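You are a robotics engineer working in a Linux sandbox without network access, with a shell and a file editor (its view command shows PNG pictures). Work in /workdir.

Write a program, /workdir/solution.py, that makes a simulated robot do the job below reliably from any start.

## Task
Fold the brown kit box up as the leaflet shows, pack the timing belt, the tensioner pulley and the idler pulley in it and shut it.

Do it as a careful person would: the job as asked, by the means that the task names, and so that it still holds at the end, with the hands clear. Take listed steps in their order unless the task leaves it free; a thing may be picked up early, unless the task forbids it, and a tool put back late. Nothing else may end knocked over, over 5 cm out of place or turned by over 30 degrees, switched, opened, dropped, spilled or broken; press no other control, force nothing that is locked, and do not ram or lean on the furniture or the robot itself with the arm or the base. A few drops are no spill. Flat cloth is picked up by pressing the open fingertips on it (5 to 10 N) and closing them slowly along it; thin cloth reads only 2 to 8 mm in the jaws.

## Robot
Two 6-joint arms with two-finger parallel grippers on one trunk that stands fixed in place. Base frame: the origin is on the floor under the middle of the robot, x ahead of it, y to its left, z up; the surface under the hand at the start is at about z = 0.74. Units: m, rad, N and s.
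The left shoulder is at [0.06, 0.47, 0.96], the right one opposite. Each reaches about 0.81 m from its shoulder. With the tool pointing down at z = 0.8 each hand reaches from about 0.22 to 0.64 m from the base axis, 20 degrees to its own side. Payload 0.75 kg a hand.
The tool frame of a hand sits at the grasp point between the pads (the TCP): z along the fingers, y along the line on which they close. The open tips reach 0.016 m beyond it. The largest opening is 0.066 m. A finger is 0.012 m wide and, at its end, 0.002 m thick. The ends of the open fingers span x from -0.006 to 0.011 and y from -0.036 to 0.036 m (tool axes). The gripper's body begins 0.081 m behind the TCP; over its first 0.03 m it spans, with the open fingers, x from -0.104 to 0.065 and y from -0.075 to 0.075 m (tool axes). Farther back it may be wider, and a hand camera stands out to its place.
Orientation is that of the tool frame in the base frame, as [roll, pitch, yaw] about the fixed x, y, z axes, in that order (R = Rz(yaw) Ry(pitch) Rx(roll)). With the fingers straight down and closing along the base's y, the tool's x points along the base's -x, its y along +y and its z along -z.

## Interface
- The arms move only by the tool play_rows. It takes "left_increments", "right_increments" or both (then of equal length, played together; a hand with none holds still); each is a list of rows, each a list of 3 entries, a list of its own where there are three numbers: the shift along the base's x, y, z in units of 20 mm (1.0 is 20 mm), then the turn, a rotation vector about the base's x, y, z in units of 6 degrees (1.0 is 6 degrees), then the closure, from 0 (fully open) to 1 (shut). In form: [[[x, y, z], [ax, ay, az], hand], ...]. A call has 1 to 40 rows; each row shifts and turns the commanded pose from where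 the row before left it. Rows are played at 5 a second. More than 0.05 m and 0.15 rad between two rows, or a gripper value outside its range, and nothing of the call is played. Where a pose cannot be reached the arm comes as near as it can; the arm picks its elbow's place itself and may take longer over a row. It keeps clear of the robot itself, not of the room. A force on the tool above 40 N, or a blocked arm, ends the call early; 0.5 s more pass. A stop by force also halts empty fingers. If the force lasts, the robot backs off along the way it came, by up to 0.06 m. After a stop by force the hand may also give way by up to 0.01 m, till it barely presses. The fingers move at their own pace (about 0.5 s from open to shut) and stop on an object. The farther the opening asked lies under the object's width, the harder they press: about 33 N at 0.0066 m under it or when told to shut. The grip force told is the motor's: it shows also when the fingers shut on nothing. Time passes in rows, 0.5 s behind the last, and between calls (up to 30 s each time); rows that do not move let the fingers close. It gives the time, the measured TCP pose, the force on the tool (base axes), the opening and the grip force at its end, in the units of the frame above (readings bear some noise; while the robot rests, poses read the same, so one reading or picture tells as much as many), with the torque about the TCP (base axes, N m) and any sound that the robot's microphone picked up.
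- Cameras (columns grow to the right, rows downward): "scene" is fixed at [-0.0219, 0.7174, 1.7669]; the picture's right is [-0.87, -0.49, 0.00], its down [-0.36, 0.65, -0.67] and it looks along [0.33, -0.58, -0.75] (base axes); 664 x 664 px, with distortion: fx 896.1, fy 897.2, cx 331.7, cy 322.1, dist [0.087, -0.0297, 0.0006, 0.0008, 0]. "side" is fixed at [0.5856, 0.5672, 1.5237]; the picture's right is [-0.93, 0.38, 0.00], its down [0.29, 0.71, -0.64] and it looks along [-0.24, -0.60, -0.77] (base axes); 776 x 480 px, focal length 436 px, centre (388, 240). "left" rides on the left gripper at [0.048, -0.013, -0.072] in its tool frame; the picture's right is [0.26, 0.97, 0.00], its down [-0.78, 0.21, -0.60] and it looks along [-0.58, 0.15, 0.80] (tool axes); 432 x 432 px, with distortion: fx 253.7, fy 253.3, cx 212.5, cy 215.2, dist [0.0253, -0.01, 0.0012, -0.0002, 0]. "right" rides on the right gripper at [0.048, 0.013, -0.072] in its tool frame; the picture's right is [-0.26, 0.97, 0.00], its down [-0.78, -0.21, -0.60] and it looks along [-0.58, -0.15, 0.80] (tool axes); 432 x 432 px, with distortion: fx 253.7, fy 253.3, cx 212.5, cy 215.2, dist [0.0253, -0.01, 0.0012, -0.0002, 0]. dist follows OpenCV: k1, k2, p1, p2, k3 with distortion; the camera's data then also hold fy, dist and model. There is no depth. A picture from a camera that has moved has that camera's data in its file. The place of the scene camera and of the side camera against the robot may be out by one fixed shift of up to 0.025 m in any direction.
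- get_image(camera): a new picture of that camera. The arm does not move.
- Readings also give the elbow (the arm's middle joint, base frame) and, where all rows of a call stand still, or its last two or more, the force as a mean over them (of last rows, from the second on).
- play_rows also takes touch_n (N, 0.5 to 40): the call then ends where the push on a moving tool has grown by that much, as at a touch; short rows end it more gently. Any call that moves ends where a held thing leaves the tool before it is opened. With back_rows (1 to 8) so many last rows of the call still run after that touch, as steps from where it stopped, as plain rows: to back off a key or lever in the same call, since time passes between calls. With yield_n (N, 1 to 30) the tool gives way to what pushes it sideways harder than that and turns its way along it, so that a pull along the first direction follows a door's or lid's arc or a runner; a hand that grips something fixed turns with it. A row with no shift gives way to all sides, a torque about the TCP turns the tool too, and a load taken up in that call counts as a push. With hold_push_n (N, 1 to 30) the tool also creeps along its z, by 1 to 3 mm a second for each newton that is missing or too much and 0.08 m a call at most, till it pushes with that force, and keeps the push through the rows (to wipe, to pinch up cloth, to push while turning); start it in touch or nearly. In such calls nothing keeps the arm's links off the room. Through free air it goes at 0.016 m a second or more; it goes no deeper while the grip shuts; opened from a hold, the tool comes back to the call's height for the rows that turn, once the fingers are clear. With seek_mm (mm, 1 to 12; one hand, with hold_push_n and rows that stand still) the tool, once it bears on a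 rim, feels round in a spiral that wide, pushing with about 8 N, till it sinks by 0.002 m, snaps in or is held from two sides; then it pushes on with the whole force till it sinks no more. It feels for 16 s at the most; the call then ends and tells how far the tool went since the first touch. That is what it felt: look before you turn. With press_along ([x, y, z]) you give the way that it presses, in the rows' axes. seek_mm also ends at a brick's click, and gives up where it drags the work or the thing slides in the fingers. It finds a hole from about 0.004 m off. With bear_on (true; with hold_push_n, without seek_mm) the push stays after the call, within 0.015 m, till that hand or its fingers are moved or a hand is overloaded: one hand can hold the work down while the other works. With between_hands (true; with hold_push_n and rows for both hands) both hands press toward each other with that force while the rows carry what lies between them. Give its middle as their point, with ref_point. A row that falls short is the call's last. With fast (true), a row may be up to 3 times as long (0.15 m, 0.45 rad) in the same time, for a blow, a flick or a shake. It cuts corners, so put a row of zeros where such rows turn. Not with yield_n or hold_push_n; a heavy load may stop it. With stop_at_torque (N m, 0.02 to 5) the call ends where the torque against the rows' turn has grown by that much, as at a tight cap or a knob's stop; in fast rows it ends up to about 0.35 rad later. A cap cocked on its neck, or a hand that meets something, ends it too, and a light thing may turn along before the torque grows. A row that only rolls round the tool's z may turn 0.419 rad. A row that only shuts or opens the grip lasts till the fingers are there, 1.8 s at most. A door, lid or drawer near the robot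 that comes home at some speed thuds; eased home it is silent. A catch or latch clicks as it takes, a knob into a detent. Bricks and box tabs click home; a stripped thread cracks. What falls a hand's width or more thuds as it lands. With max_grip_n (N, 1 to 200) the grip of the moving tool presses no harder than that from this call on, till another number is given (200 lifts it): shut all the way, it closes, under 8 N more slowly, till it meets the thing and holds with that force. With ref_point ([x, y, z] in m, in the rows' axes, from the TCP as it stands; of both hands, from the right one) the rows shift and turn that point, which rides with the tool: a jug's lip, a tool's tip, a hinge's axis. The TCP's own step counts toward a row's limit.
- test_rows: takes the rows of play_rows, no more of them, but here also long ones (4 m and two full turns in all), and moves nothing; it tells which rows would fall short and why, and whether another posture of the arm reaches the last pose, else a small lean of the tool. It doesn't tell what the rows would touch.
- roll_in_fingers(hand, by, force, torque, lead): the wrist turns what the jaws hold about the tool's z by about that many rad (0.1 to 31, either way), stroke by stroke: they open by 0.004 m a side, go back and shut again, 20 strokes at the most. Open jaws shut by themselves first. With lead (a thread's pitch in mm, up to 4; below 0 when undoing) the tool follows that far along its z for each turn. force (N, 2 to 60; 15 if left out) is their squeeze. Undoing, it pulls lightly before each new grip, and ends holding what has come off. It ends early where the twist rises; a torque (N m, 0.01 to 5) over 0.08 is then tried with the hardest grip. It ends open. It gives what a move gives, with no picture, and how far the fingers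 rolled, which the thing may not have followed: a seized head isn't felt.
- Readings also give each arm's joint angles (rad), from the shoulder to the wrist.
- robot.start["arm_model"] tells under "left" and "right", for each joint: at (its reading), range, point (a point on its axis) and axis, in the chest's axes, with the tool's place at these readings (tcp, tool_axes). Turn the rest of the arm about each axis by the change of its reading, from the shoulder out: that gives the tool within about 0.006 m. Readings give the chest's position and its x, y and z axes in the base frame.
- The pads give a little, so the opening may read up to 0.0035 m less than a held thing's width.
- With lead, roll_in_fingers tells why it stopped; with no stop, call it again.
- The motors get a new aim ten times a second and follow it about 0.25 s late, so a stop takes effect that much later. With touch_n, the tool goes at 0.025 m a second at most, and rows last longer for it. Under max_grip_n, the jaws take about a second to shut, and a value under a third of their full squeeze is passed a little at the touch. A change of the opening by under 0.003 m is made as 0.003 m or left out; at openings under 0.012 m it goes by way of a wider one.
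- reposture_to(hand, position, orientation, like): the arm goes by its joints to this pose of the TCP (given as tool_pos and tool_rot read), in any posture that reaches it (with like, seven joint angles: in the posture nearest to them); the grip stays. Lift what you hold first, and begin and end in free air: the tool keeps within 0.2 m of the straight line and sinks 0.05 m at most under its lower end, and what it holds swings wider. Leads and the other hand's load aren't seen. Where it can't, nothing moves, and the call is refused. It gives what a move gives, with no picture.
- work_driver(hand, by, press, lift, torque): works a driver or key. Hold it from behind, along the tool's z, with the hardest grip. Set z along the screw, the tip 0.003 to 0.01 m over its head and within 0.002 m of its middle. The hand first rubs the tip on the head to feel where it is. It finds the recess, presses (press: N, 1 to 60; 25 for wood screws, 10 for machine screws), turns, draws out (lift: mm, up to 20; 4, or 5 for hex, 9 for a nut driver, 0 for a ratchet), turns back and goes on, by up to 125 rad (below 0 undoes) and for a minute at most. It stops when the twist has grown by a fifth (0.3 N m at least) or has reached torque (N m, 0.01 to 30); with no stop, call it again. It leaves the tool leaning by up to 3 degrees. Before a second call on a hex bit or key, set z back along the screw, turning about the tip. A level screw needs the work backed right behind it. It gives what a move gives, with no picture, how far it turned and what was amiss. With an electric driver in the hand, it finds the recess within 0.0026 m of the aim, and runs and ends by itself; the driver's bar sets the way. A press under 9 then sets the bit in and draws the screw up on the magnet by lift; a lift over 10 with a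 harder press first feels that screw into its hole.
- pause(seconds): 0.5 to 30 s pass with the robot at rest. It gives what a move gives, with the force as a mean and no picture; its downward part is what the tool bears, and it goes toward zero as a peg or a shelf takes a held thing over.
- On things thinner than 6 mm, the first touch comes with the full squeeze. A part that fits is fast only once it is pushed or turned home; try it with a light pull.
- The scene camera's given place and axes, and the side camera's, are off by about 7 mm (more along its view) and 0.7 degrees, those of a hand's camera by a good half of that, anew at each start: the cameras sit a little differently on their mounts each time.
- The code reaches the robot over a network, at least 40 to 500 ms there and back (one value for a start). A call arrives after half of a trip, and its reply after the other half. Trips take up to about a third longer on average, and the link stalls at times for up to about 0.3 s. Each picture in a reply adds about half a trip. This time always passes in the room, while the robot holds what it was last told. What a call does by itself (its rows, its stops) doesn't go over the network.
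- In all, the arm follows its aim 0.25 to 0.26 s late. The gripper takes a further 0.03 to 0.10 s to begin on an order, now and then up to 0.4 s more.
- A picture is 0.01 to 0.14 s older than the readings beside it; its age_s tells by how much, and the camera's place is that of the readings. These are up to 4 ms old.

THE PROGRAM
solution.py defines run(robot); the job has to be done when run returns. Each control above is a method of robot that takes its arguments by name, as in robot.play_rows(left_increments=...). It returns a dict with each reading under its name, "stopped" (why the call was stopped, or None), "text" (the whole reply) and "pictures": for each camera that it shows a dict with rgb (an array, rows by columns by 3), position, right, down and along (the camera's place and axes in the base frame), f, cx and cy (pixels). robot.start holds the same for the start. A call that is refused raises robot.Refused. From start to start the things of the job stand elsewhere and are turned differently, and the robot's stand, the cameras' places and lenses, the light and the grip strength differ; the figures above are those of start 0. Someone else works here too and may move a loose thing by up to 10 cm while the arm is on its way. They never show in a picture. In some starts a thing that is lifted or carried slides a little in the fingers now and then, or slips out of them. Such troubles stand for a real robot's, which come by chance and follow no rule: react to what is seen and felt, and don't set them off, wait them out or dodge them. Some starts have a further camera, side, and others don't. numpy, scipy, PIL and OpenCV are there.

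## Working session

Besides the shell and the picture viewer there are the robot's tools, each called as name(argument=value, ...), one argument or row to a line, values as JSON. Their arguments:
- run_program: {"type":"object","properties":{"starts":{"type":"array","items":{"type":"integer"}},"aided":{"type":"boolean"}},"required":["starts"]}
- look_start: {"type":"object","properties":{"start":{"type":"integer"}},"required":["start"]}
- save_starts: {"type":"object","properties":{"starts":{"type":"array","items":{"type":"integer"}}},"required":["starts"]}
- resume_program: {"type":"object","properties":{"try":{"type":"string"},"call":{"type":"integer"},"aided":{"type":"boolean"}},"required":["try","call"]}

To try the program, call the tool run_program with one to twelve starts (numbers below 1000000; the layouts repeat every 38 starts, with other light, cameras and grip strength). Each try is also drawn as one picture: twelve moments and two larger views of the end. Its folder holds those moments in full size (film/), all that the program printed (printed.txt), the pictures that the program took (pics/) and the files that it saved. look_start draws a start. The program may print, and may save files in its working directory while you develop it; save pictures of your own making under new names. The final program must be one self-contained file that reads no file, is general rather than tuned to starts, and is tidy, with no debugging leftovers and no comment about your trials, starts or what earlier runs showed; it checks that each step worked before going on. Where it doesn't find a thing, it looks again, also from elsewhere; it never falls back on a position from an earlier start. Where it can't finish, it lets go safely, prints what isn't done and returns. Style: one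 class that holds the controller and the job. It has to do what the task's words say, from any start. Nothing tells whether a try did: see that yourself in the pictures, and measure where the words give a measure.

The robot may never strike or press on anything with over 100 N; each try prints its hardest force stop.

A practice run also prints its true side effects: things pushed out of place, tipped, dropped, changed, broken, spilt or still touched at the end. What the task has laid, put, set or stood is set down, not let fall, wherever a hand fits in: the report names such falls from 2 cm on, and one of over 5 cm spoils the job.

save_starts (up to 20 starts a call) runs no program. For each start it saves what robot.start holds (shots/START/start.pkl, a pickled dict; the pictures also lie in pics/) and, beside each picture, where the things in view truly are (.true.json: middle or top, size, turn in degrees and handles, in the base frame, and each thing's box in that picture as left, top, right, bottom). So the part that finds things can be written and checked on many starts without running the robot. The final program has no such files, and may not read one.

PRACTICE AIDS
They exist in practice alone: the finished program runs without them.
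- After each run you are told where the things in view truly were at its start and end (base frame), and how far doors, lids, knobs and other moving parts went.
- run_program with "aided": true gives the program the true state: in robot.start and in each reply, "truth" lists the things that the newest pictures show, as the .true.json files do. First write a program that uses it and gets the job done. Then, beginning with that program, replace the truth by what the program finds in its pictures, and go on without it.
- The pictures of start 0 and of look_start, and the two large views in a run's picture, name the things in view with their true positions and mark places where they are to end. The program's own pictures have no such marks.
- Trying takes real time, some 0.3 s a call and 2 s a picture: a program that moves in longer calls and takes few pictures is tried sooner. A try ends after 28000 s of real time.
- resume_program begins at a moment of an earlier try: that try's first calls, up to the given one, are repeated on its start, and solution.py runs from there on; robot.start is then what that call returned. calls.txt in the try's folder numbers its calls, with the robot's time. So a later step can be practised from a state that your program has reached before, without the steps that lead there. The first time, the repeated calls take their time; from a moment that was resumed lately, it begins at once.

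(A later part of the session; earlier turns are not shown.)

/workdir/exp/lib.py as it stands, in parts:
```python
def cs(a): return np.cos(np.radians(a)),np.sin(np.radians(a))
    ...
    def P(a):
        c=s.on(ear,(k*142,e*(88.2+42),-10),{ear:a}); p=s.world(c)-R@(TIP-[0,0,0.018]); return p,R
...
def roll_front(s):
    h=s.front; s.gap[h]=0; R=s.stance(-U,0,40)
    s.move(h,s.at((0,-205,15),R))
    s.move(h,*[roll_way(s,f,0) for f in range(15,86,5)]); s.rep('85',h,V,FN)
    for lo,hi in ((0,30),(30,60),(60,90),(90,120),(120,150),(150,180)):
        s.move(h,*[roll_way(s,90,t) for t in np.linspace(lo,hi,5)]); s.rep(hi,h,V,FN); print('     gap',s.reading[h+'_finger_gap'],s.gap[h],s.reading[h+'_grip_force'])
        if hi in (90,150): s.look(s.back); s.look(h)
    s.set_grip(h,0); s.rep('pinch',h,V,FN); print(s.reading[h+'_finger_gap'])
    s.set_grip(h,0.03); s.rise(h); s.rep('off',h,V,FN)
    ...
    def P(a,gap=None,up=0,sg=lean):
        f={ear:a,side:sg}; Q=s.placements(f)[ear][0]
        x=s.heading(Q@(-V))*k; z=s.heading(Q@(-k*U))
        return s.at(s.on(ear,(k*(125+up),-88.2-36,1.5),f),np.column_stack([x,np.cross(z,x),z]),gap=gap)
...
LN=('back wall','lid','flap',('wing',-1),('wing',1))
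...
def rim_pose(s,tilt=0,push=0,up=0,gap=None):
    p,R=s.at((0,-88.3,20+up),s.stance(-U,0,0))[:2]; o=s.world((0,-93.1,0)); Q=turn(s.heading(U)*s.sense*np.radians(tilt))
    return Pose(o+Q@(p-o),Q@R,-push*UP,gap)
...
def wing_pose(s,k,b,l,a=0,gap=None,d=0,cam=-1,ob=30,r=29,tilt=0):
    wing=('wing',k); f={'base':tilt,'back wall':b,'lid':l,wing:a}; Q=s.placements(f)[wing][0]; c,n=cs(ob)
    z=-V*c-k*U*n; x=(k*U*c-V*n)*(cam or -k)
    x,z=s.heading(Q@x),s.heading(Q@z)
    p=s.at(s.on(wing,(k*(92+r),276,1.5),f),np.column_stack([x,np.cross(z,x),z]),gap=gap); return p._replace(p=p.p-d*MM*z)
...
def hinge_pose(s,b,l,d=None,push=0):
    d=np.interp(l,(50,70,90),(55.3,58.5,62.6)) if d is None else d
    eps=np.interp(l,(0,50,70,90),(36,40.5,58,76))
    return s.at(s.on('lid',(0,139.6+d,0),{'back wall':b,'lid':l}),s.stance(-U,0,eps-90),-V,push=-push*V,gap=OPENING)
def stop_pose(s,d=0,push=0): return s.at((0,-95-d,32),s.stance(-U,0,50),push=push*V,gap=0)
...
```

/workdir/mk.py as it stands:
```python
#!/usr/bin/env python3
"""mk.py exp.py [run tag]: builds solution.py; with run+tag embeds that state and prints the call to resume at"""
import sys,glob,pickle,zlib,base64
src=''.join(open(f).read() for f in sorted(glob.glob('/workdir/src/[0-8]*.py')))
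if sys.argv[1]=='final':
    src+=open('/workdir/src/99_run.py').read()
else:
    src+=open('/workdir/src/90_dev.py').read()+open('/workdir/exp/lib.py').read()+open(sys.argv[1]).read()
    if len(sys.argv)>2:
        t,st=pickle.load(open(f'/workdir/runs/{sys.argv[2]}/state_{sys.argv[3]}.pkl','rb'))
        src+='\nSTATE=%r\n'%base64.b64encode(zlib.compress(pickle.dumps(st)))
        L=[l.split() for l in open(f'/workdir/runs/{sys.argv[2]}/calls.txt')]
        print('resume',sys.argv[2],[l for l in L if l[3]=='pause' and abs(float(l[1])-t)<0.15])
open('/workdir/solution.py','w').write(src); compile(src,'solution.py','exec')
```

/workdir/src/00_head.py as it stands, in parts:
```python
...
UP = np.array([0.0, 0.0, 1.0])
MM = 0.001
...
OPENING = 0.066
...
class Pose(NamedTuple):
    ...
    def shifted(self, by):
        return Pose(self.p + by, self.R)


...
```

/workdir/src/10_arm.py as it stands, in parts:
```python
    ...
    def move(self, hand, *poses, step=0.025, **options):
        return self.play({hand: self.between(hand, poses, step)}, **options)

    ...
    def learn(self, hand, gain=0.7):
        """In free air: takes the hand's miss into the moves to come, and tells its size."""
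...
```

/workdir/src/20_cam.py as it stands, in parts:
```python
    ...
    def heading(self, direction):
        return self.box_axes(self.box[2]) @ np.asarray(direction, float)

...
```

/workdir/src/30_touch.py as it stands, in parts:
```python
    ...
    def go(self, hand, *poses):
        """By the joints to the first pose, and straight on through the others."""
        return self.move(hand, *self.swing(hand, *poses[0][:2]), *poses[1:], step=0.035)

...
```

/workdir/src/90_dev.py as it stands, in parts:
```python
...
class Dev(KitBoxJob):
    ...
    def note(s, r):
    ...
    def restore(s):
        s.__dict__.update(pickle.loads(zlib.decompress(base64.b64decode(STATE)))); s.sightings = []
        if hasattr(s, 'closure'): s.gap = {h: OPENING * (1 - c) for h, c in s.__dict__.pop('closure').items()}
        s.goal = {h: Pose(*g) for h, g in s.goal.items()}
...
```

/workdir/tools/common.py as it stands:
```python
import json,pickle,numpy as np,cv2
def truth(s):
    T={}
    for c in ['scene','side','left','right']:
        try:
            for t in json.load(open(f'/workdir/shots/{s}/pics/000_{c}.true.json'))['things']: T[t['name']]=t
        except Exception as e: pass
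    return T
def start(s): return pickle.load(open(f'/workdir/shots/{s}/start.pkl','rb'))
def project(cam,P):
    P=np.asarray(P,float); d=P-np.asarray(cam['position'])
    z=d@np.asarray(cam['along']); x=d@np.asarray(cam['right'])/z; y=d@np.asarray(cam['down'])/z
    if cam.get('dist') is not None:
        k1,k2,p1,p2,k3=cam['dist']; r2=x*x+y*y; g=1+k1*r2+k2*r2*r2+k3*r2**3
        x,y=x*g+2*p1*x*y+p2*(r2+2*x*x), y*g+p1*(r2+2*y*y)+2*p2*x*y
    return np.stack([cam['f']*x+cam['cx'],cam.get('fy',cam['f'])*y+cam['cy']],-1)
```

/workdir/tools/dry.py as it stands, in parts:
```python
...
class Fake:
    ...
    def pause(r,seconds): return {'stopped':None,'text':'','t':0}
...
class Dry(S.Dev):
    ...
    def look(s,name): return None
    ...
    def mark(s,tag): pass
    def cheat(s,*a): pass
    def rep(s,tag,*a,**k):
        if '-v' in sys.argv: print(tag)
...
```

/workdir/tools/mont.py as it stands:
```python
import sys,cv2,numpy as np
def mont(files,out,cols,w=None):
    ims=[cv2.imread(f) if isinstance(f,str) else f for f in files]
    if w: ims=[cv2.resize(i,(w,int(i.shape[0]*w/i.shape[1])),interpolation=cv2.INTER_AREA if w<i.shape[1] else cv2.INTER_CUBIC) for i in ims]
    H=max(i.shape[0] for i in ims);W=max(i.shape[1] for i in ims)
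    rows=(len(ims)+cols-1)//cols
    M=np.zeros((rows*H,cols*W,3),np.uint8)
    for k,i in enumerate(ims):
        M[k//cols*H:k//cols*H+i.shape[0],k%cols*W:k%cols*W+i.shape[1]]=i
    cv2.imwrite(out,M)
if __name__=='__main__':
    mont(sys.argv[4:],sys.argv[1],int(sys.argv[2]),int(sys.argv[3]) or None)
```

```bash
cd /workdir && cat src/20_cam.py && for f in e32 e33 e34; do echo "== $f"; cat exp/$f.py; done; cat runs/052_start1/printed.txt; cat tools/dry.py
```

```text
    # ------------------------------------------------------------------- cameras

    def look(self, name):
        """A new picture; a hand's camera comes with the arm's joints and its place on the tool."""
        picture = dict(self.robot.get_image(camera=name)["pictures"][name], name=name)
        picture["axes"] = np.column_stack([picture["right"], picture["down"], picture["along"]])
        if name in HANDS:
            p, R = self.read_pose(name)
            picture.update(joints=self.joints(name), position=R.T @ (picture["position"] - p),
                           axes=R.T @ picture["axes"])
        return picture

    def viewpoint(self, picture, errors=None):
        name = picture["name"]
        e = self.errors[name] if errors is None else errors
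        position, axes = picture["position"] + e[:3], turn(e[3:6]) @ picture["axes"]
        if name in HANDS:
            p, R = self.corrected(name, picture["joints"], e)
            return p + R @ position, R @ axes
        return position, axes

    def project(self, picture, points, view=None):
        """Pixels of points in the base frame; those behind the camera land far outside the picture."""
        position, axes = view or self.viewpoint(picture)
        d = (points - position) @ axes
        depth = np.maximum(d[..., 2], 1e-3)
        x, y = np.clip(d[..., 0] / depth, -1.6, 1.6), np.clip(d[..., 1] / depth, -1.6, 1.6)
        if picture.get("dist") is not None:
            k1, k2, p1, p2, k3 = picture["dist"]
            r2 = np.minimum(x * x + y * y, 1.5)
            g = 1 + r2 * (k1 + r2 * (k2 + r2 * k3))
            x, y = (x * g + 2 * p1 * x * y + p2 * (r2 + 2 * x * x), y * g + p1 * (r2 + 2 * y * y) + 2 * p2 * x * y)
        return np.stack([picture["f"] * x + picture["cx"], picture.get("fy", picture["f"]) * y + picture["cy"]], -1)

    @staticmethod
    def sample(image, pixels, outside=np.nan):
        pixels = pixels.astype(np.float32)
        return cv2.remap(image, pixels[..., 0], pixels[..., 1], cv2.INTER_LINEAR,
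                         borderMode=cv2.BORDER_CONSTANT, borderValue=(outside,) * 4)

    @staticmethod
    def colours(picture):
        """Per pixel: the brightness, and how brown it is, each blurred a little."""
        if "colours" not in picture:
            rgb = cv2.GaussianBlur(picture["rgb"].astype(np.float32), (0, 0), 0.7)
            picture["colours"] = rgb.max(2), rgb[..., 0] - 1.25 * rgb[..., 2], rgb
        return picture["colours"]

    def box_axes(self, yaw):
        """u points away from the robot whichever way round the blank lies, so the frame may be left-handed."""
        return rot_z(yaw) * [self.sense, 1, 1]

    def world(self, points, box=None):
        """Points of the box frame (mm) in the base frame (m)."""
        x, y, yaw = self.box if box is None else box
        return np.asarray(points, float) * MM @ self.box_axes(yaw).T + [x, y, BENCH]

    def local(self, points):
        return (np.asarray(points) - [self.box[0], self.box[1], BENCH]) @ self.box_axes(self.box[2]) / MM

    def heading(self, direction):
        return self.box_axes(self.box[2]) @ np.asarray(direction, float)

    def placements(self, folds=None):
        """For each panel the turn and shift that take its flat points to where they are at these folds."""
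        folds = {**self.folds, **(folds or {})}
        placed = {}
        for name, (parent, crease, out, _) in PANELS.items():
            R, t = placed.get(parent, (np.eye(3), np.zeros(3)))
            fold = turn(np.cross(out, W) * np.radians(folds[name]))
            placed[name] = R @ fold, t + R @ (crease - fold @ crease)
        return placed

    # ------------------------------------------------------------ the flat blank

    def card_evidence(self, picture):
        """Per pixel: +1 on card, -1 on the bench and the like, 0 where it is too dark to tell."""
        bright, _, rgb = self.colours(picture)
        r, g, b = (rgb + 2).transpose(2, 0, 1)
        warmth = np.log(r / b)
        lit = np.clip((bright - 45) / 25, 0, 1)
        greenness = np.log(g / b) / np.maximum(warmth, 0.05)
        card = np.clip((warmth - 0.42) / 0.08, -1, 1)
        return (np.where((card > 0) & ((greenness < 0.35) | (greenness > 0.8)), -1, card) * lit).astype(np.float32)

    def find_blank(self, pictures, near=None):
        """The pose (x, y, yaw) at which the blank's outline best covers the card in these pictures."""
        cell, half = 0.004, 100
        centre, span = ((0.45, 0.0), (0.3, 0.45)) if near is None else (near[:2], (0.12, 0.12))
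        xs, ys = (c + cell * np.arange(-int(s / cell) - half, int(s / cell) + half + 1) for c, s in zip(centre, span))
        plane = np.stack([*np.meshgrid(xs, ys), np.full((len(ys), len(xs)), BENCH + CARD * MM)], -1)
        evidence = sum(self.sample(self.card_evidence(p), self.project(p, plane), 0) for p in pictures)
        outline = np.array([(u, v, 0) for u, v in OUTLINE] + [(-u, v, 0) for u, v in OUTLINE[::-1]])

        def match(yaw):
            shape = np.zeros((2 * half + 1,) * 2, np.uint8)
            corners = self.world(outline, (0, 0, yaw))[:, :2] / cell + half
            cv2.fillPoly(shape, [np.round(corners * 16).astype(np.int32)], 1, shift=4)
            template = 2.0 * shape - cv2.dilate(shape, np.ones((11, 11), np.uint8))
            score = cv2.matchTemplate(evidence, template.astype(np.float32), cv2.TM_CCORR)
            row, column = np.unravel_index(score.argmax(), score.shape)
            return score[row, column] / shape.sum() / len(pictures), xs[column + half], ys[row + half], yaw

        coarse = np.arange(-180, 180, 4) if near is None else np.degrees(near[2]) + np.arange(-12, 13, 3)
        best = max(match(yaw) for yaw in np.radians(coarse))
        best = max(match(best[3] + d) for d in np.radians([-2, -1, 0, 1, 2]))
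        return np.array(best[1:]), best[0]

    @staticmethod
    def rim_points():
        """Points along the flat blank's rim, and the outward direction at each."""
        points, outward = [], []
        for a, b in np.array(RIM, float):
            along = unit(b - a)
            for t in np.linspace(0, 1, max(2, int(np.linalg.norm(b - a) / 6))):
                for s in (1, -1):
                    u, v = a + (b - a) * t
                    points.append((s * u, v, CARD))
                    outward.append((s * along[1], -along[0], 0))
        return np.array(points), np.array(outward)

    def trace_rim(self, picture, points, outward, box, radius):
        """Where the card ends near these rim points: (points, their pixels, the rim's normal there)."""
        bright, brown, _ = self.colours(picture)
        view = self.viewpoint(picture)
        facing = (self.world(outward, (0, 0, box[2])) - BENCH * UP) * (view[0] - self.world(points, box))
        points = points - np.outer(facing.sum(1) > 0, UP * CARD / 2)
        pixel, beyond, along = (self.project(picture, self.world(points + d, box), view)
                                for d in (0, outward, np.cross(UP, outward)))
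        normal = (along - pixel)[:, ::-1] * [1, -1]
        normal /= np.linalg.norm(normal, axis=1, keepdims=True) + 1e-9
        normal *= np.sign(((beyond - pixel) * normal).sum(1))[:, None]
        offsets = np.arange(-radius - 4, radius + 4.01, 0.5)
        line = pixel[:, None] + normal[:, None] * offsets[:, None]
        profile, light = self.sample(brown, line), self.sample(bright, line)
        drop = np.nan_to_num(profile[:, 6:-10] - profile[:, 10:-6])
        i, k = np.arange(len(points)), drop[:, 1:-1].argmax(1) + 1
        curve = np.minimum(drop[i, k - 1] - 2 * drop[i, k] + drop[i, k + 1], -1e-6)
        offset = offsets[k + 8] + 0.25 * (drop[i, k - 1] - drop[i, k + 1]) / curve
        seen = (drop[i, k] > 12) & (light[i, k + 16] > 0.33 * light[i, k]) & (profile[i, k + 16] < 0.4 * profile[i, k])
        return points[seen], (pixel + normal * offset[:, None])[seen], normal[seen]

    def rim_misses(self, picture, trace, box, errors):
        points, pixels, normal = trace
        return ((self.project(picture, self.world(points, box), self.viewpoint(picture, errors)) - pixels) * normal).sum(1)

    # --------------------------------------------------------------- calibration

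    @staticmethod
    def error_sizes(name):
        """How far a camera's mount, and for a hand also its joints and its shoulder, may be out."""
        if name in HANDS:
            return np.r_[[0.006] * 3, [0.01] * 3, [0.012] * 3, [0.03] * 3, [0.002] * 3]
        return np.r_[[0.02] * 3, [0.015] * 3]

    def sight_blank(self, name):
        """Takes a picture of the flat blank and traces its rim; says whether enough of it was seen."""
        picture = self.look(name)
        box, _ = self.find_blank([picture], self.box)
        known, sizes = self.errors[name], self.error_sizes(name)[:6] * (4 if name in HANDS else 1)
        rim = self.rim_points()
        x = np.r_[box, np.zeros(6)]
        for radius in (14, 9, 5, 3):
            self.errors[name] = np.r_[known[:6] + x[3:], known[6:]]
            trace = self.trace_rim(picture, *rim, x[:3], radius)
            self.errors[name] = known
            if len(trace[0]) < 25:
                return False
            fit = least_squares(lambda x: np.r_[self.rim_misses(picture, trace, x[:3], np.r_[known[:6] + x[3:], known[6:]]),
                                                x[3:] / sizes], x, loss="cauchy", f_scale=radius / 5, x_scale=0.01)
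            x = fit.x
        good = np.abs(fit.fun[:-6]) < 1.0
        if good.sum() < 25 or good.mean() < 0.7:
            return False
        self.sightings.append((picture, [part[good] for part in trace]))
        return True

    def calibrate(self):
        """Fits the blank's pose and the errors of all cameras and joints to all sightings together."""
        names = list(self.errors)
        cuts = np.cumsum([3] + [len(self.errors[n]) for n in names])
        sizes = np.concatenate([self.error_sizes(n) for n in names])

        def misses(x):
            errors = dict(zip(names, np.split(x, cuts)[1:]))
            return np.concatenate([self.rim_misses(p, trace, x[:3], errors[p["name"]]) * np.sqrt(25 / len(trace[0]))
                                   for p, trace in self.sightings] + [0.5 * x[3:] / sizes])

        x = np.concatenate([self.box] + [self.errors[n] for n in names])
        fit = least_squares(misses, x, loss="soft_l1", x_scale=0.01)
        self.box = fit.x[:3]
        self.errors = dict(zip(names, np.split(fit.x, cuts)[1:]))
        return np.sqrt(np.mean(fit.fun[:-len(sizes)] ** 2))

    def survey(self):
        """Finds the blank, then looks at it from both hands to learn where they truly are."""
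        self.box, score = self.find_blank([self.look(name) for name in self.fixed])
        for name in self.fixed:
            self.sight_blank(name)
        for hand, m in (("right", -1), ("left", 1)):
            middle = self.world((0, 60, 0))
            for place, lean, roll in (((-0.04, 0.16, 0.17), (0.0, -0.1), 0.0), ((-0.02, 0.12, 0.11), (0.0, -0.5), 1.3),
                                      ((-0.09, 0.14, 0.13), (-0.3, -0.3), 0.6), ((0.00, 0.13, 0.10), (0.4, -0.1), -0.9),
                                      ((-0.03, 0.10, 0.13), (0.1, -0.3), -1.8), ((-0.05, 0.12, 0.11), (0.2, -0.1), -3.1)):
                R = tool_axes((lean[0], m * lean[1], -1), (-np.sin(m * roll), np.cos(roll), 0))
                p = np.array([np.clip(middle[0], 0.38, 0.44), np.clip(middle[1], -0.04, 0.04), BENCH]) + np.multiply(place, (1, m, 1))
                self.move(hand, *self.swing(hand, p, R), (p, R), step=0.04)
                self.sight_blank(hand)
            self.move(hand, *self.swing(hand, *self.rest_pose(hand)), step=0.04)
        print("calibrated", self.calibrate(), len(self.sightings))
        for hand in HANDS:
            self.goal[hand] = Pose(*self.corrected(hand, self.aim[hand]))
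== e32
def experiment(s):
    s.restore(); h=s.front; s.look('scene'); s.cheat()
    s.rise(s.back,130); transfer(s,'left','timing belt',0.043,s.local((0.42,0.47,0))[:2],np.array([0.1,1,0]),14)
    raise_back(s); s.mark('raised')
    turn_wing(s,NEAR,held=True); s.cheat(); s.folds['back wall']=43; turn_wing(s,FAR); s.rise(s.back,270); s.go(s.back,s.rest_pose(s.back)); s.mark('wings'); s.look('scene'); s.cheat(*LN[:2]); 
    carry_box(s,(0.40,0.01,-0.03)); s.cheat(*LN[:2]); bend_flap(s); s.rise(s.back,260); s.go(s.back,s.rest_pose(s.back)); s.set_grip(h,0.025); s.park(h); s.mark('bent'); s.look('scene'); s.look('left'); s.cheat(*LN)
    pack(s); s.look('scene'); s.mark('packed')
== e33
def experiment(s):
    s.restore(); f,h=s.front,s.back; s.look('scene'); s.cheat(*LN); s.folds.update({'back wall':37,'lid':7})
    s.gap[f]=0; s.gap[h]=OPENING
    s.go(f,stop_pose(s,25).shifted(0.07*UP),stop_pose(s,10)); s.learn(f); s.move(f,stop_pose(s,0)); s.look(f)
    out=hinge_pose(s,22,0,160)
    s.go(h,out.shifted(s.heading((0,0.09,0.1))),out.shifted(s.heading((0,0.09,0.0))),out); s.learn(h)
    K=np.array([(22,0,160),(40,5,155),(55,15,140),(68,22,110),(78,30,70),(88,45,55),(90,52,55.5),(90,60,57)])
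    for a,b in zip(K,K[1:]):
        s.move(h,*[hinge_pose(s,*(a+(b-a)*t),push=3*(b[0]>75)) for t in np.linspace(0.2,1,5)]); s.rep(b,h,-V,LN)
    s.mark('l60'); s.look('scene'); s.look(f)
== e34
def experiment(s):
    s.restore(); h=s.front; s.look('scene'); s.cheat(*LN); s.folds.update({'back wall':41,'lid':6})
    pinch_wing(s,FAR); s.cheat(); need(s,('wing',FAR),85); s.rise(s.back,260); s.go(s.back,s.rest_pose(s.back))
    carry_box(s,(0.42,0,-0.14)); s.cheat(); pinch_wing(s,NEAR); need(s,('wing',NEAR),85); s.rise(s.back,260); s.go(s.back,s.rest_pose(s.back)); s.mark('wings'); s.look('scene'); s.cheat(*LN)
    carry_box(s,(0.40,0.01,-0.03)); s.cheat(*LN[:2]); bend_flap(s); s.rise(s.back,260); s.go(s.back,s.rest_pose(s.back)); s.set_grip(h,0.025); s.park(h); s.mark('bent'); s.look('scene'); s.look('left'); s.cheat(*LN)
    pack(s); s.look('scene'); s.mark('packed')
in: tip [ 80.4 212.1 141.1] e[ 2.   0.5 -0.1] F [ 0.9 -0.7  1.3] box [-0. -1.  1.] 1 t0 | 39.5 6.9 -1.4 nan 80.3
  hold: tip [ -0.4 -89.5  18.9] e[-0.4 -1.3 -1.1] F [ 4.5  2.  15.5] box [-0. -1.  1.] 1 t0 | 
115: tip [ 75.9 214.4 141.3] e[2.3 2.1 0.4] F [-2.   1.7  0.6] box [-3. -0.  2.] 2 t0 | 41.6 6.6 -1.3 nan 102.9
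    gap 0.0358 0.0354 1.3
139: tip [ 71.3 218.  139.5] e[2.5 3.6 0.7] F [ 4.4  0.4 -3.2] box [-5. -1.  2.] 2 t0 | 40.7 6.7 -1.3 nan 120.4
    gap 0.0245 0.0229 1.5
   >> stopped in row 4 (left hand): the held thing left the tool; the commanded pose is now the measured one
155: tip [ 71.5 220.1 137.3] e[4.7 3.5 0.7] F [ 7.8 -2.2 -1. ] box [-5. -1.  1.] 2 t0 | 40.8 7.0 -1.3 nan 137.8
    gap 0.0163 0.0148 4.8
held: tip [ 71.2 220.1 137.4] e[4.4 3.5 0.8] F [ 7.4 -0.9 -1.3] box [-5. -1.  1.] 3 t0 | 40.8 7.0 -1.3 nan 137.8
out: tip [108.2 272.7 222.8] e[ 0.3  2.1 -2. ] F [-1.   0.3 -3.9] box [-5. -1.  1.] 3 t0 | 39.8 7.0~ -1.3 nan 82.1
TROUBLE ('wing', 1) 82.1
"""dry run of solution.py: kinematics only, prints clearances per call"""
import sys,os,numpy as np,cv2
sys.path.insert(0,'/workdir'); sys.path.insert(0,'/workdir/tools')
import solution as S
from scipy.spatial import cKDTree
from common import start
def boxpts(x,y,z,d=7):
    g=[np.linspace(a,b,max(2,int((b-a)/d)+1)) for a,b in (x,y,z)]
    P=np.stack(np.meshgrid(*g,indexing='ij'),-1); m=np.zeros(P.shape[:3],bool)
    m[[0,-1]]=m[:,[0,-1]]=m[:,:,[0,-1]]=True; return P[m]
def finger():
    P=[]
    for z in np.r_[np.arange(16,-47,-3.5),np.arange(-47,-80,-7)]:
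        t=min(1,(16-z)/63); xa,xb=-2.5-24.5*t,8+19*t; ya=(16-z)*0.087; yb=2+26*t
        n=int(2+t*6)
        P+=[(x,y,z) for x in np.linspace(xa,xb,n) for y in (ya,yb)]+[(x,(ya+yb)/2,z) for x in (xa,xb)]
    return np.array(P)
FIN=finger()
def cyl(r,z0,z1,d=12):
    return np.array([(r*np.cos(a),r*np.sin(a),z) for a in np.arange(0,6.28,0.4) for z in np.arange(z0,z1,d)])
def body(m):
    return np.r_[boxpts((-27,27),(-75,75),(-105,-78)),boxpts((27,68),(-13*m-16,-13*m+16),(-100,-70)),boxpts((-118,-60),(-24,24),(-148,-103)),boxpts((-60,-20),(-15,15),(-140,-110)),cyl(32,-225,-105)]
BODY={'left':body(1),'right':body(-1)}
def cloud(hand,p,R,gap):
    f=np.r_[FIN+[0,gap/2,0],FIN*[1,-1,1]-[0,gap/2,0]]
    q=S.KitBoxJob.inverse(hand,p,R); Rf=S.rot_z(q[0])@S.rot_y(q[1]+q[2]); wr=p-R[:,2]*S.HAND
    return p+f*1e-3@R.T, np.r_[p+BODY[hand]*1e-3@R.T, wr+cyl(32,-300,10,20)*1e-3@Rf.T], q
def panel_dist(s,P,skip=()):
    L=s.local(P); best=(999,None)
    L=L[L[:,2]<330]
    if not len(L): return best
    for n,(R,t) in s.placements().items():
        if n in skip: continue
        Q=(L-t)@R; c=S.PANELS[n][3]; e=np.roll(c,-1,0)-c; N=np.c_[e[:,1],-e[:,0]]/np.linalg.norm(e,axis=1)[:,None]
        d2=((Q[:,None,:2]-c)*N).sum(2).max(1); dz=np.abs(Q[:,2]-1.5)-1.5
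        d=np.where((d2<0)&(dz<0),np.maximum(d2,dz),np.hypot(np.maximum(d2,0),np.maximum(dz,0))).min()
        if d<best[0]: best=(d,n)
    return best
def check(s,poses,gaps):
    C={h:cloud(h,*poses[h][:2],gaps[h]) for h in S.HANDS}; o={}
    A,B=np.r_[C['left'][0],C['left'][1]],np.r_[C['right'][0],C['right'][1]]; dd,ii=cKDTree(A).query(B); j=dd.argmin(); o['hands']=dd[j]*1e3
    o['hands_n']='L%s R%s'%tuple(np.round((P-poses[h][0])@poses[h][1]*1e3).astype(int) for P,h in ((A[ii[j]],'left'),(B[j],'right')))
    for h,(F,B,q) in C.items():
        k=h[0]; A=np.r_[F,B]
        o[k+'bench']=(B[:,2].min()-0.74)*1e3
        o[k+'plat']=np.maximum(A[:,0]-0.165,A[:,2]-0.83).min()*1e3
        o[k+'leaf']=(0.62+0.55*(A[:,2]-0.74)-A[:,0])[(A[:,2]<1.02)&(np.abs(A[:,1]-0.05)<0.3)].min(initial=1)*1e3
        p,R=poses[h][:2]; o[k+'reach']=(0.598-np.linalg.norm(p-R[:,2]*S.HAND-S.SHOULDER[h]))*1e3
        o[k+'joint'],o[k+'joint_n']=min(zip(np.degrees([3.05-abs(q[3]),3.05-abs(q[5]),q[4]-0.2,2.2-q[4],1.22-q[1],3.1-q[2]]),'q3 q5 q4 q4+ q1 q2'.split()))
        if s.box is not None: o[k+'body'],o[k+'body_n']=panel_dist(s,B); o[k+'fing'],o[k+'fing_n']=panel_dist(s,F)
    return o
LIM=dict(hands=18,bench=15,plat=20,leaf=10,reach=3,joint=5,body=10,fing=2)
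class Fake:
    def __init__(r,n): r.start=start(n); r.n=0
    def pause(r,seconds): return {'stopped':None,'text':'','t':0}
    def get_image(r,camera): return {'pictures':r.start['pictures']}
class Dry(S.Dev):
    def play(s,ways,retries=0,**o):
        s.ways={}
        for hand,way in ways.items():
            g=s.gap[hand]; G=[]
            for w in way: g=g if w.gap is None else w.gap; G.append(g)
            s.ways[hand]=(G,list(way))
        s.rows_for(ways)
        worst={}; n=max([len(w[1]) for w in s.ways.values()]+[1]); prev=None
        for i in range(n):
            poses={h:(s.ways[h][1][min(i,len(s.ways[h][1])-1)] if h in s.ways else s.goal[h]) for h in S.HANDS}
            gaps={h:1000*(s.ways[h][0][min(i,len(s.ways[h][0])-1)] if h in s.ways else s.gap[h]) for h in S.HANDS}
            r=check(s,poses,gaps)
            for k,v in r.items():
                if not k.endswith('_n') and (k not in worst or v<worst[k][0]): worst[k]=(v,i,r.get(k+'_n',''))
            q=np.r_[[S.KitBoxJob.inverse(h,*poses[h][:2]) for h in S.HANDS]]
            if prev is not None and np.abs(q-prev).max()>1: print('   !! joint jump',i,np.abs(q-prev).max(1))
            prev=q
        worst={k:v for k,v in worst.items() if k[1:]!='fing' or 'go' in (sys._getframe(2).f_code.co_name,)}
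        bad=[f'{k} {v:.0f}@{i}/{n} {nm}' for k,(v,i,nm) in worst.items() if v<LIM[k if k=='hands' else k[1:]] and (k=='hands' or k[1:]=='body' or any(h[0]==k[0] for h in s.ways))]
        f=sys._getframe(1)
        while f.f_code.co_name in('move','go','move_both','set_grip'): f=f.f_back
        s.robot.n+=1; s.robot.rows=getattr(s.robot,'rows',0)+n
        if bad: print(f'  ! {f.f_code.co_name}:{f.f_lineno}',', '.join(bad))
        s.ways.clear()
        for h in S.HANDS:
            p,R=s.forward(h,s.joints_for(h,*s.goal[h][:2])); s.reading[h+'_tool_pos']=p; s.reading[h+'_tool_rot']=S.Rotation.from_matrix(R).as_euler('xyz'); s.reading[h+'_finger_gap']=max(gaps[h]/1000,0.002)
        return True
    def look(s,name): return None
    def wake(s):
        for h in S.HANDS: s.goal[h]=S.Pose(*s.rest_pose(h)); s.aim[h]=s.joints_for(h,*s.rest_pose(h))
    def mark(s,tag): pass
    def cheat(s,*a): pass
    def rep(s,tag,*a,**k):
        if '-v' in sys.argv: print(tag)
def pushed(s,hand,pose,gap,panel,angles):
    "first angle of the list from which on the fingers no longer cut the panel"
    F=cloud(hand,*pose[:2],gap)[0]; keep=s.folds[panel]; last=None
    for a in angles:
        s.folds[panel]=a
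        if panel_dist(s,F,[n for n in S.PANELS if n!=panel])[0]<0.3: last=a
    s.folds[panel]=keep; return last
if __name__=='__main__':
    s=Dry(Fake(1)); s.dry=True; S.experiment(s); print('calls',s.robot.n,'rows',s.robot.rows)
```

```bash
cd /workdir && cat >> exp/lib.py <<'EOF'
def pinch_pose(s,k,phi,gap=None,d=0,ob=35):
    c,n=cs((180-phi)/2); b,l=s.folds['back wall'],s.folds['lid']; r=np.interp(phi,(95,120,145,160),(34,39,52,56))
    return wing_pose(s,k,b,l,-(180-phi)/2,(((r+min(r,40))*n+3*c)*MM if gap is None else gap),d,ob=ob,r=-(r*c-4.3))
def pinch_wing(s,k,top=162):
    h=s.back; P=lambda *a,**kw: pinch_pose(s,k,*a,**kw); s.gap[h]=OPENING
    s.move(s.front,rim_pose(s,0,15),rim_pose(s,0,24))
    s.go(h,P(95,OPENING,70).shifted(0.05*UP),P(95,OPENING,70),P(95,OPENING,45)); s.learn(h); s.move(h,P(95,OPENING),step=0.012); s.rep('in',h,None,LN); s.rep('  hold',s.front)
    for A in ((90,100,110,120),(128,136,144),(150,156,top,top)):
        s.move(h,*[P(a) for a in A for _ in (0,1)]); s.rep(A[-1],h,None,LN); print('    gap',round(s.gap[h],4),s.reading[h+'_finger_gap'],s.reading[h+'_grip_force'])
    s.note(s.robot.pause(seconds=5)); s.rep('held',h,None,LN); s.look(h)
    s.move(h,*[P(a) for a in (150,135,120,108,95)],P(95,OPENING),P(95,OPENING,70),P(95,OPENING,70).shifted(0.06*UP)); s.rep('out',h,None,LN)
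    s.move(s.front,rim_pose(s,0,8))
EOF
./mk.py exp/e34.py 049_start1 wings && python3 tools/dry.py | tail -20
```

```text
resume 049_start1 [['238', '595.4', 's', 'pause']]
    gap 0.018 0.017980773665647577 0.1
  ! pinch_wing:906 lbody 8@1/14 flap
    gap 0.0416 0.04159807621135331 0.1
  ! pinch_wing:904 lbody 8@2/6 flap
    gap 0.0311 0.031122044194305653 0.1
  ! pinch_wing:904 lbody 8@0/8 flap
    gap 0.018 0.017980773665647577 0.1
  ! pinch_wing:906 lbody 8@1/14 flap
   gap 0.002
timing belt 0.002 0.1 [-0.1, -0.5, 0.1]
  F [-0.1, -0.5, 0.1] [ 0.  0. -0.] 0.002
  ! transfer:876 rleaf -2@2/3 
  ! transfer:876 rleaf -2@0/2 
tensioner pulley 0.002 0.0 [-0.2, 0.5, 0.2]
  F [-0.2, 0.5, 0.2] [ 0. -0. -0.] 0.002
idler pulley 0.002 0.0 [-0.2, 0.5, 0.2]
  ! transfer:879 rreach 3@23/26 
  F [-0.2, 0.5, 0.2] [ 0.  0. -0.] 0.002
  ! transfer:880 rreach 3@3/4 
calls 59 rows 574
```

resume_program(
  try="049_start1",
  call=238,
  aided=true,
)

```text
start 1: the program ran to its end; ended at 787 s after 83 calls; force stops 0; side effects: none; picture: runs/053_start1/film.png
truly, at the start (base frame, m): brown kit box middle [0.435, -0.091, 0.741], turned -3.0 degrees; timing belt middle [0.381, 0.353, 0.751], turned -1.0 degrees; brown kit box inside top [0.435, -0.089, 0.743], turned -3.0 degrees; tensioner pulley middle [0.606, -0.284, 0.751], turned -124.0 degrees; idler pulley middle [0.423, -0.333, 0.751], turned -152.0 degrees; brown kit box left front ear middle [0.308, -0.201, 0.741], turned to -0.0 degrees (shut 90.0, open 0.0); brown kit box wall top middle [0.427, -0.234, 0.741], turned to -0.0 degrees (shut 90.0, open 0.0); brown kit box front wall middle [0.428, -0.207, 0.741], turned to -0.0 degrees (shut 90.0, open 0.0); brown kit box inner wall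 middle [0.425, -0.261, 0.741], turned to 0.0 degrees (shut 90.0, open 0.0); brown kit box left side middle [0.315, -0.084, 0.741], turned to 0.0 degrees (shut 90.0, open 0.0); brown kit box left back ear middle [0.322, 0.031, 0.741], turned to 0.0 degrees (shut 90.0, open 0.0); brown kit box right front ear middle [0.549, -0.216, 0.741], turned to -0.0 degrees (shut 90.0, open 0.0); brown kit box left lid wing middle [0.339, 0.145, 0.741], turned to 0.0 degrees (shut 90.0, open 0.0); brown kit box right side middle [0.556, -0.098, 0.741], turned to 0.0 degrees (shut 90.0, open 0.0); brown kit box back wall middle [0.442, 0.024, 0.741], turned to -0.0 degrees (shut 90.0, open 0.0); brown kit box lid middle [0.449, 0.135, 0.741], turned to 0.0 degrees (shut 90.0, open 0.0)
truly, at the end (base frame, m): brown kit box middle [0.406, 0.009, 0.741], turned -2.0 degrees; timing belt middle [0.409, 0.044, 0.754], turned -3.0 degrees; brown kit box inside top [0.406, 0.011, 0.743], turned -2.0 degrees; tensioner pulley middle [0.366, -0.018, 0.754], turned -58.0 degrees; idler pulley middle [0.442, -0.023, 0.754], turned -85.0 degrees; brown kit box lid flap middle [0.416, 0.257, 0.91], turned to 64.3 degrees (shut 90.0, open 0.0); brown kit box left lid wing middle [0.322, 0.194, 0.847], turned to 91.5 degrees (shut 90.0, open 0.0); brown kit box lid middle [0.413, 0.201, 0.831], turned to 6.9 degrees (shut 90.0, open 0.0); brown kit box right lid wing middle [0.504, 0.187, 0.847], turned to 91.9 degrees (shut 90.0, open 0.0); compound bottle middle [0.375, 0.805, 0.79], turned -90.0 degrees; glaze bottle middle [0.305, 0.81, 0.795], turned -90.0 degrees; polish bottle middle [0.445, 0.815, 0.795], turned -90.0 degrees; brown kit box back wall middle [0.41, 0.12, 0.756], turned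 to 37.3 degrees (shut 90.0, open 0.0); sealant bottle middle [0.515, 0.815, 0.79], turned -90.0 degrees; brown kit box wall top middle [0.402, -0.079, 0.79], turned to 81.6 degrees (shut 90.0, open 0.0); brown kit box front wall middle [0.402, -0.083, 0.766], turned to 89.5 degrees (shut 90.0, open 0.0)
truly, parts that move: brown kit box left front ear turns from 90 (shut) to 0 (open) degrees: -0 at the start, -0 to 89.8 on the way, 89.6 at the end; brown kit box wall top turns from 90 (shut) to 0 (open) degrees: -0 at the start, -0 to 82.2 on the way, 81.6 at the end; brown kit box front wall turns from 90 (shut) to 0 (open) degrees: -0 at the start, -0 to 90.3 on the way, 89.5 at the end; brown kit box inner wall turns from 90 (shut) to 0 (open) degrees: 0 at the start, 0 to 98.7 on the way, 97.4 at the end; brown kit box left side turns from 90 (shut) to 0 (open) degrees: 0 at the start, 0 to 90.4 on the way, 90.4 at the end; brown kit box left back ear turns from 90 (shut) to 0 (open) degrees: 0 at the start, 0 to 89.3 on the way, 89.3 at the end; brown kit box right front ear turns from 90 (shut) to 0 (open) degrees: -0 at the start, -0 to 89.8 on the way, 89.6 at the end; brown kit box left lid wing turns from 90 (shut) to 0 (open) degrees: 0 at the start, 0 to 159.5 on the way, 91.5 at the end
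eft hand): the held thing left the tool; the commanded pose is now the measured one
120: tip [ 71.9 212.6 142.4] e[ 5.2  2.8 -0.5] F [ 1.2 -0.4 -3.6] box [-1. -2.  2.] 2 t0 | 40.8 6.9 -1.3 nan 109.6
    gap 0.0416 0.0415 0.8
144: tip [ 58.6 215.8 142.2] e[ 8.8  5.4 -0. ] F [ 3.1  1.4 -2.2] box [-4.  0.  1.] 3 t0 | 41.2 6.5 -1.3 nan 129.5
    gap 0.0311 0.031 0.8
162: tip [ 50.8 219.9 138.2] e[8.9 5.2 0. ] F [ 3.8  0.8 -1.3] box [-5.  0.  1.] 3 t0 | 40.9 6.9 -1.3 nan 155.7
    gap 0.018 0.0165 2.4
held: tip [ 50.6 218.9 139.2] e[8.7 4.2 1.1] F [ 3.8  0.8 -2. ] box [-5.  0.  1.] 3 t0 | 41.5 6.9 -1.3 nan 155.7
out: tip [107.3 272.9 223.7] e[ 0.9  3.5 -2.1] F [-0.2 -0.7 -3. ] box [-5.  1.  1.] 3 t0 | 41.5~ 6.9~ -1.3 nan 91.9
carried: tip [ -0.4 -90.4  18.7] e[-0.3 -2.  -1.3] F [-3.4 -6.  10.4] box [-1. -1.  1.] 0 t0 | 
in: tip [-77.3 211.  141.8] e[-0.6  0.4 -0.4] F [-3.7  1.1  2.4] box [0. 0. 2.] 1 t0 | 38.8 6.8 -1.3 80.3 91.9~
  hold: tip [  1.5 -89.3  18.6] e[ 1.5 -1.1 -1.4] F [ 5.1  3.9 18.7] box [0. 0. 2.] 1 t0 | 
120: tip [-67.5 208.7 142.4] e[-0.9 -1.2 -0.5] F [ 1.6  2.2 -3.1] box [ 2. -1.  1.] -0 t0 | 42.2 7.9 -1.3 119.3 91.9~
    gap 0.0416 0.042 1.0
144: tip [-52.9 210.2 138.1] e[-3.3 -0.6 -3.9] F [-3.8  0.8 -4.2] box [ 4. -0.  2.] -1 t0 | 40.9 7.3 -1.3 138.8 91.9
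    gap 0.0311 0.0296 2.9
   >> stopped in row 2 (left hand): the held thing left the tool; the commanded pose is now the measured one
162: tip [-44.3 215.1 135.6] e[-2.6  0.  -2.5] F [-0.5 -0.2 -3.9] box [ 5. -0.  2.] -2 t0 | 41.5 6.6 -1.3 159.3 91.9
    gap 0.018 0.0171 3.4
held: tip [-43.8 214.8 136.6] e[-2.1 -0.2 -1.5] F [-1.6  0.8 -3.7] box [ 5. -0.  2.] -2 t0 | 41.5 6.6 -1.3 159.5 91.9
out: tip [-108.   271.5  221.9] e[-1.7  1.9 -3.7] F [-1.4 -1.7 -2.6] box [1. 0. 2.] -0 t0 | 39.6 6.6~ -1.3 91.5 91.9~
carried: tip [ -0.1 -90.3  18.4] e[-0.  -2.  -1.6] F [-2.4 -3.5  7.7] box [ 1. -1.  1.] -0 t0 | 
grip: tip [ -0.5 261.9 166.9] e[-0.4  0.1 -1.2] F [2.9 1.2 2.4] box [0. 0. 1.] 1 t0 | 39.2 6.7 -0.3 91.5 91.9
   gap 0.0017
flap: tip [ -0.1 251.4 145.1] e[ 0.   1.2 -0.3] F [-6.5  6.9  2. ] box [0. 0. 1.] 1 t0 | 32.0 8.4 112.1 91.5 91.9
back: tip [ -0.3 223.8 215.2] e[-0.4 -1.4 -2.3] F [-5.6  4.1 -1.2] box [1. 0. 1.] 1 t0 | 37.3 6.9 64.3 91.5 91.9
timing belt 0.0406 10.9 [0.2, 0.7, 3.5]
  F [0.2, -1.5, 0.5] [0. 0. 0.] 0.0406
tensioner pulley 0.0528 22.1 [0.0, -1.9, 2.9]
  F [0.5, 0.1, 0.4] [ 0. -0.  0.] 0.0525
idler pulley 0.0467 22.8 [0.4, 1.1, 4.5]
  F [0.5, 0.5, 0.2] [ 0. -0. -0.] 0.0467
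```

```bash
cd /workdir && cat runs/050_start1/printed.txt; cat > exp/e35.py <<'EOF'
def experiment(s):
    s.restore(); f,h=s.front,s.back; s.look('scene'); s.cheat(*LN); s.folds.update({'back wall':37,'lid':7})
    s.gap[f]=0; s.gap[h]=OPENING
    s.go(f,stop_pose(s,25).shifted(0.07*UP),stop_pose(s,10)); s.learn(f); s.move(f,stop_pose(s,0)); s.look(f)
    out=hinge_pose(s,22,0,160)
    s.go(h,out.shifted(s.heading((0,0.09,0.1))),out.shifted(s.heading((0,0.09,0.0))),out); s.learn(h)
    K=np.array([(22,0,160),(40,5,155),(55,15,140),(68,22,110),(78,30,70),(88,45,55),(90,52,55.5),(90,60,57)])
    for a,b in zip(K,K[1:]):
        s.move(h,*[hinge_pose(s,*(a+(b-a)*t),push=3*(b[0]>75)) for t in np.linspace(0.2,1,5)]); s.rep(b,h,-V,LN)
    s.cheat(*LN); s.mark('l60'); s.look('scene'); s.look(f)
EOF
./mk.py exp/e35.py 053_start1 packed
```

```text
[ 40.   5. 155.]: tip [  0.2 240.4 137.9] e[ 0.1  1.2 -2.7] F [-0.9  0.9 -3.7] box [0. 0. 1.] 1 t0 | 40.1 6.9 64.4 80.3 80.3
[ 55.  15. 140.]: tip [ -0.2 170.7 169.3] e[-0.3  2.1 -2.5] F [-1.7  1.2 -3.3] box [0. 0. 1.] 1 t0 | 59.6 9.2 64.4 80.3 80.3
[ 68.  22. 110.]: tip [  0.  115.2 154.4] e[ 0.1  3.9 -1.5] F [-4.   2.7  0.6] box [0. 0. 1.] 1 t0 | 75.1 11.6 64.4 80.3 80.3
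[78. 30. 70.]: tip [ -0.2  82.  116.2] e[-0.3  0.3  0.5] F [-3.8  2.7  2.5] box [0. 0. 1.] 1 t0 | 89.5 12.5 64.4 80.3 80.3
[88. 45. 55.]: tip [ 3.8 56.5 97.8] e[ 3.6 -0.7  6.6] F [-3.1  3.7  4.7] box [0. 0. 1.] 1 t0 | 90.5 38.1 64.4~ 80.3 80.3
[90.  52.  55.5]: tip [ 5.8 52.5 94.6] e[5.7 3.4 9.2] F [-4.9  7.6  5.1] box [ 2. -2.  1.] 1 t0 | 90.6 41.3 64.4~ 80.1 80.1
[90. 60. 57.]: tip [11.6 49.7 94.4] e[11.3  6.3 14.5] F [-5.3 11.5  8. ] box [ 6. -5.  1.] -1 t0 | 90.7 41.3 64.4~ 79.9 79.7
resume 053_start1 [['321', '786.5', 's', 'pause']]
```

resume_program(
  try="053_start1",
  call=321,
  aided=true,
)

```text
start 1: the program ran to its end; ended at 811 s after 15 calls; force stops 0; side effects: kit box front is still touched; kit box back is still touched; kit box lid is still touched; picture: runs/054_start1/film.png
truly, at the start (base frame, m): brown kit box middle [0.435, -0.091, 0.741], turned -3.0 degrees; timing belt middle [0.381, 0.353, 0.751], turned -1.0 degrees; brown kit box inside top [0.435, -0.089, 0.743], turned -3.0 degrees; tensioner pulley middle [0.606, -0.284, 0.751], turned -124.0 degrees; idler pulley middle [0.423, -0.333, 0.751], turned -152.0 degrees; brown kit box left front ear middle [0.308, -0.201, 0.741], turned to -0.0 degrees (shut 90.0, open 0.0); brown kit box wall top middle [0.427, -0.234, 0.741], turned to -0.0 degrees (shut 90.0, open 0.0); brown kit box front wall middle [0.428, -0.207, 0.741], turned to -0.0 degrees (shut 90.0, open 0.0); brown kit box inner wall middle [0.425, -0.261, 0.741], turned to 0.0 degrees (shut 90.0, open 0.0); brown kit box left side middle [0.315, -0.084, 0.741], turned to 0.0 degrees (shut 90.0, open 0.0); brown kit box left back ear middle [0.322, 0.031, 0.741], turned to 0.0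 degrees (shut 90.0, open 0.0); brown kit box right front ear middle [0.549, -0.216, 0.741], turned to -0.0 degrees (shut 90.0, open 0.0); brown kit box left lid wing middle [0.339, 0.145, 0.741], turned to 0.0 degrees (shut 90.0, open 0.0); brown kit box right side middle [0.556, -0.098, 0.741], turned to 0.0 degrees (shut 90.0, open 0.0); brown kit box back wall middle [0.442, 0.024, 0.741], turned to -0.0 degrees (shut 90.0, open 0.0); brown kit box lid middle [0.449, 0.135, 0.741], turned to 0.0 degrees (shut 90.0, open 0.0)
truly, at the end (base frame, m): brown kit box middle [0.406, 0.009, 0.741], turned -2.0 degrees; timing belt middle [0.409, 0.044, 0.754], turned -3.0 degrees; brown kit box inside top [0.406, 0.011, 0.743], turned -2.0 degrees; tensioner pulley middle [0.365, -0.018, 0.754], turned -58.0 degrees; idler pulley middle [0.443, -0.022, 0.754], turned -86.0 degrees; brown kit box wall top middle [0.402, -0.079, 0.79], turned to 81.6 degrees (shut 90.0, open 0.0); brown kit box front wall middle [0.402, -0.083, 0.766], turned to 89.5 degrees (shut 90.0, open 0.0); brown kit box inner wall middle [0.402, -0.075, 0.767], turned to 97.4 degrees (shut 90.0, open 0.0); brown kit box back wall middle [0.409, 0.101, 0.766], turned to 90.5 degrees (shut 90.0, open 0.0); brown kit box lid middle [0.406, 0.027, 0.836], turned to 56.7 degrees (shut 90.0, open 0.0); brown kit box right back ear middle [0.479, 0.094, 0.765], turned to 90.1 degrees (shut 90.0, open 0.0); brown kit box lid flap middle [0.403, -0.062, 0.873], turned to 64.2 degrees (shut 90.0, open 0.0); brown kit box right lid wing middle [0.497, 0.011, 0.822], turned to 91.9 degrees (shut 90.0, open 0.0); brown kit box left lid wing middle [0.314, 0.018, 0.822], turned to 91.5 degrees (shut 90.0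, open 0.0); brown kit box right side middle [0.502, 0.005, 0.766], turned to 90.2 degrees (shut 90.0, open 0.0); brown kit box left side middle [0.309, 0.013, 0.766], turned to 90.4 degrees (shut 90.0, open 0.0)
truly, parts that move: brown kit box left front ear turns from 90 (shut) to 0 (open) degrees: -0 at the start, -0 to 89.8 on the way, 89.6 at the end; brown kit box wall top turns from 90 (shut) to 0 (open) degrees: -0 at the start, -0 to 82.2 on the way, 81.6 at the end; brown kit box front wall turns from 90 (shut) to 0 (open) degrees: -0 at the start, -0 to 90.3 on the way, 89.5 at the end; brown kit box inner wall turns from 90 (shut) to 0 (open) degrees: 0 at the start, 0 to 98.7 on the way, 97.4 at the end; brown kit box left side turns from 90 (shut) to 0 (open) degrees: 0 at the start, 0 to 90.4 on the way, 90.4 at the end; brown kit box left back ear turns from 90 (shut) to 0 (open) degrees: 0 at the start, 0 to 0 on the way, 0 at the end; brown kit box right front ear turns from 90 (shut) to 0 (open) degrees: -0 at the start, -0 to 89.8 on the way, 89.6 at the end; brown kit box left lid wing turns from 90 (shut) to 0 (open) degrees: 0 at the start, 0 to 159.5 on the way, 91.5 at the end
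[ 40.   5. 155.]: tip [ -0.2 241.  140.3] e[-0.3  1.8 -0.4] F [-0.8  0.8 -3.8] box [0. 0. 1.] 1 t0 | 40.2 6.9 64.3 91.5 91.9
[ 55.  15. 140.]: tip [ -1.5 169.5 171.6] e[-1.7  0.9 -0.1] F [-1.6  1.2 -3.2] box [0. 0. 1.] 1 t0 | 60.2 9.2 64.3 91.5 91.9
[ 68.  22. 110.]: tip [ -1.1 112.1 154.9] e[-1.3  0.8 -1. ] F [-4.3  2.9  0.6] box [0. 0. 1.] 1 t0 | 76.1 11.8 64.2 91.5 91.9
[78. 30. 70.]: tip [  0.8  81.1 116.4] e[ 0.5 -0.6  0.7] F [-4.3  3.2  1.8] box [0. 0. 1.] 1 t0 | 89.8 12.8 64.2 91.5 91.9
[88. 45. 55.]: tip [ 2.9 53.9 97. ] e[ 2.4 -3.2  5.8] F [-3.6  4.3  5. ] box [0. 0. 1.] 1 t0 | 90.5 40.2 64.2 91.5 91.9
[90.  52.  55.5]: tip [ 2.3 49.7 88.2] e[1.9 0.9 3.3] F [-1.9  4.7 -1.2] box [0. 0. 1.] 1 t0 | 90.5 48.7 64.2 91.5 91.9
[90. 60. 57.]: tip [ 2.2 44.9 82. ] e[1.9 1.7 2.6] F [-1.3  3.4 -2.3] box [0. 0. 1.] 1 t0 | 90.5 56.7 64.2 91.5 91.9
```

```bash
cd /workdir && ls runs/054_start1/pics runs/054_start1/film | head -30; python3 tools/mont.py v/a.png 2 600 $(ls runs/054_start1/pics/*.png | tail -2)
```

```text
runs/054_start1/film:
00_594s.png
01_627s.png
02_627s.png
03_665s.png
04_704s.png
05_742s.png
06_742s.png
07_785s.png
08_787s.png
09_811s.png
10_811s.png
11_811s.png

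runs/054_start1/pics:
387_scene.json
387_scene.png
390_right.json
390_right.png
400_scene.json
400_scene.png
401_right.json
401_right.png
```

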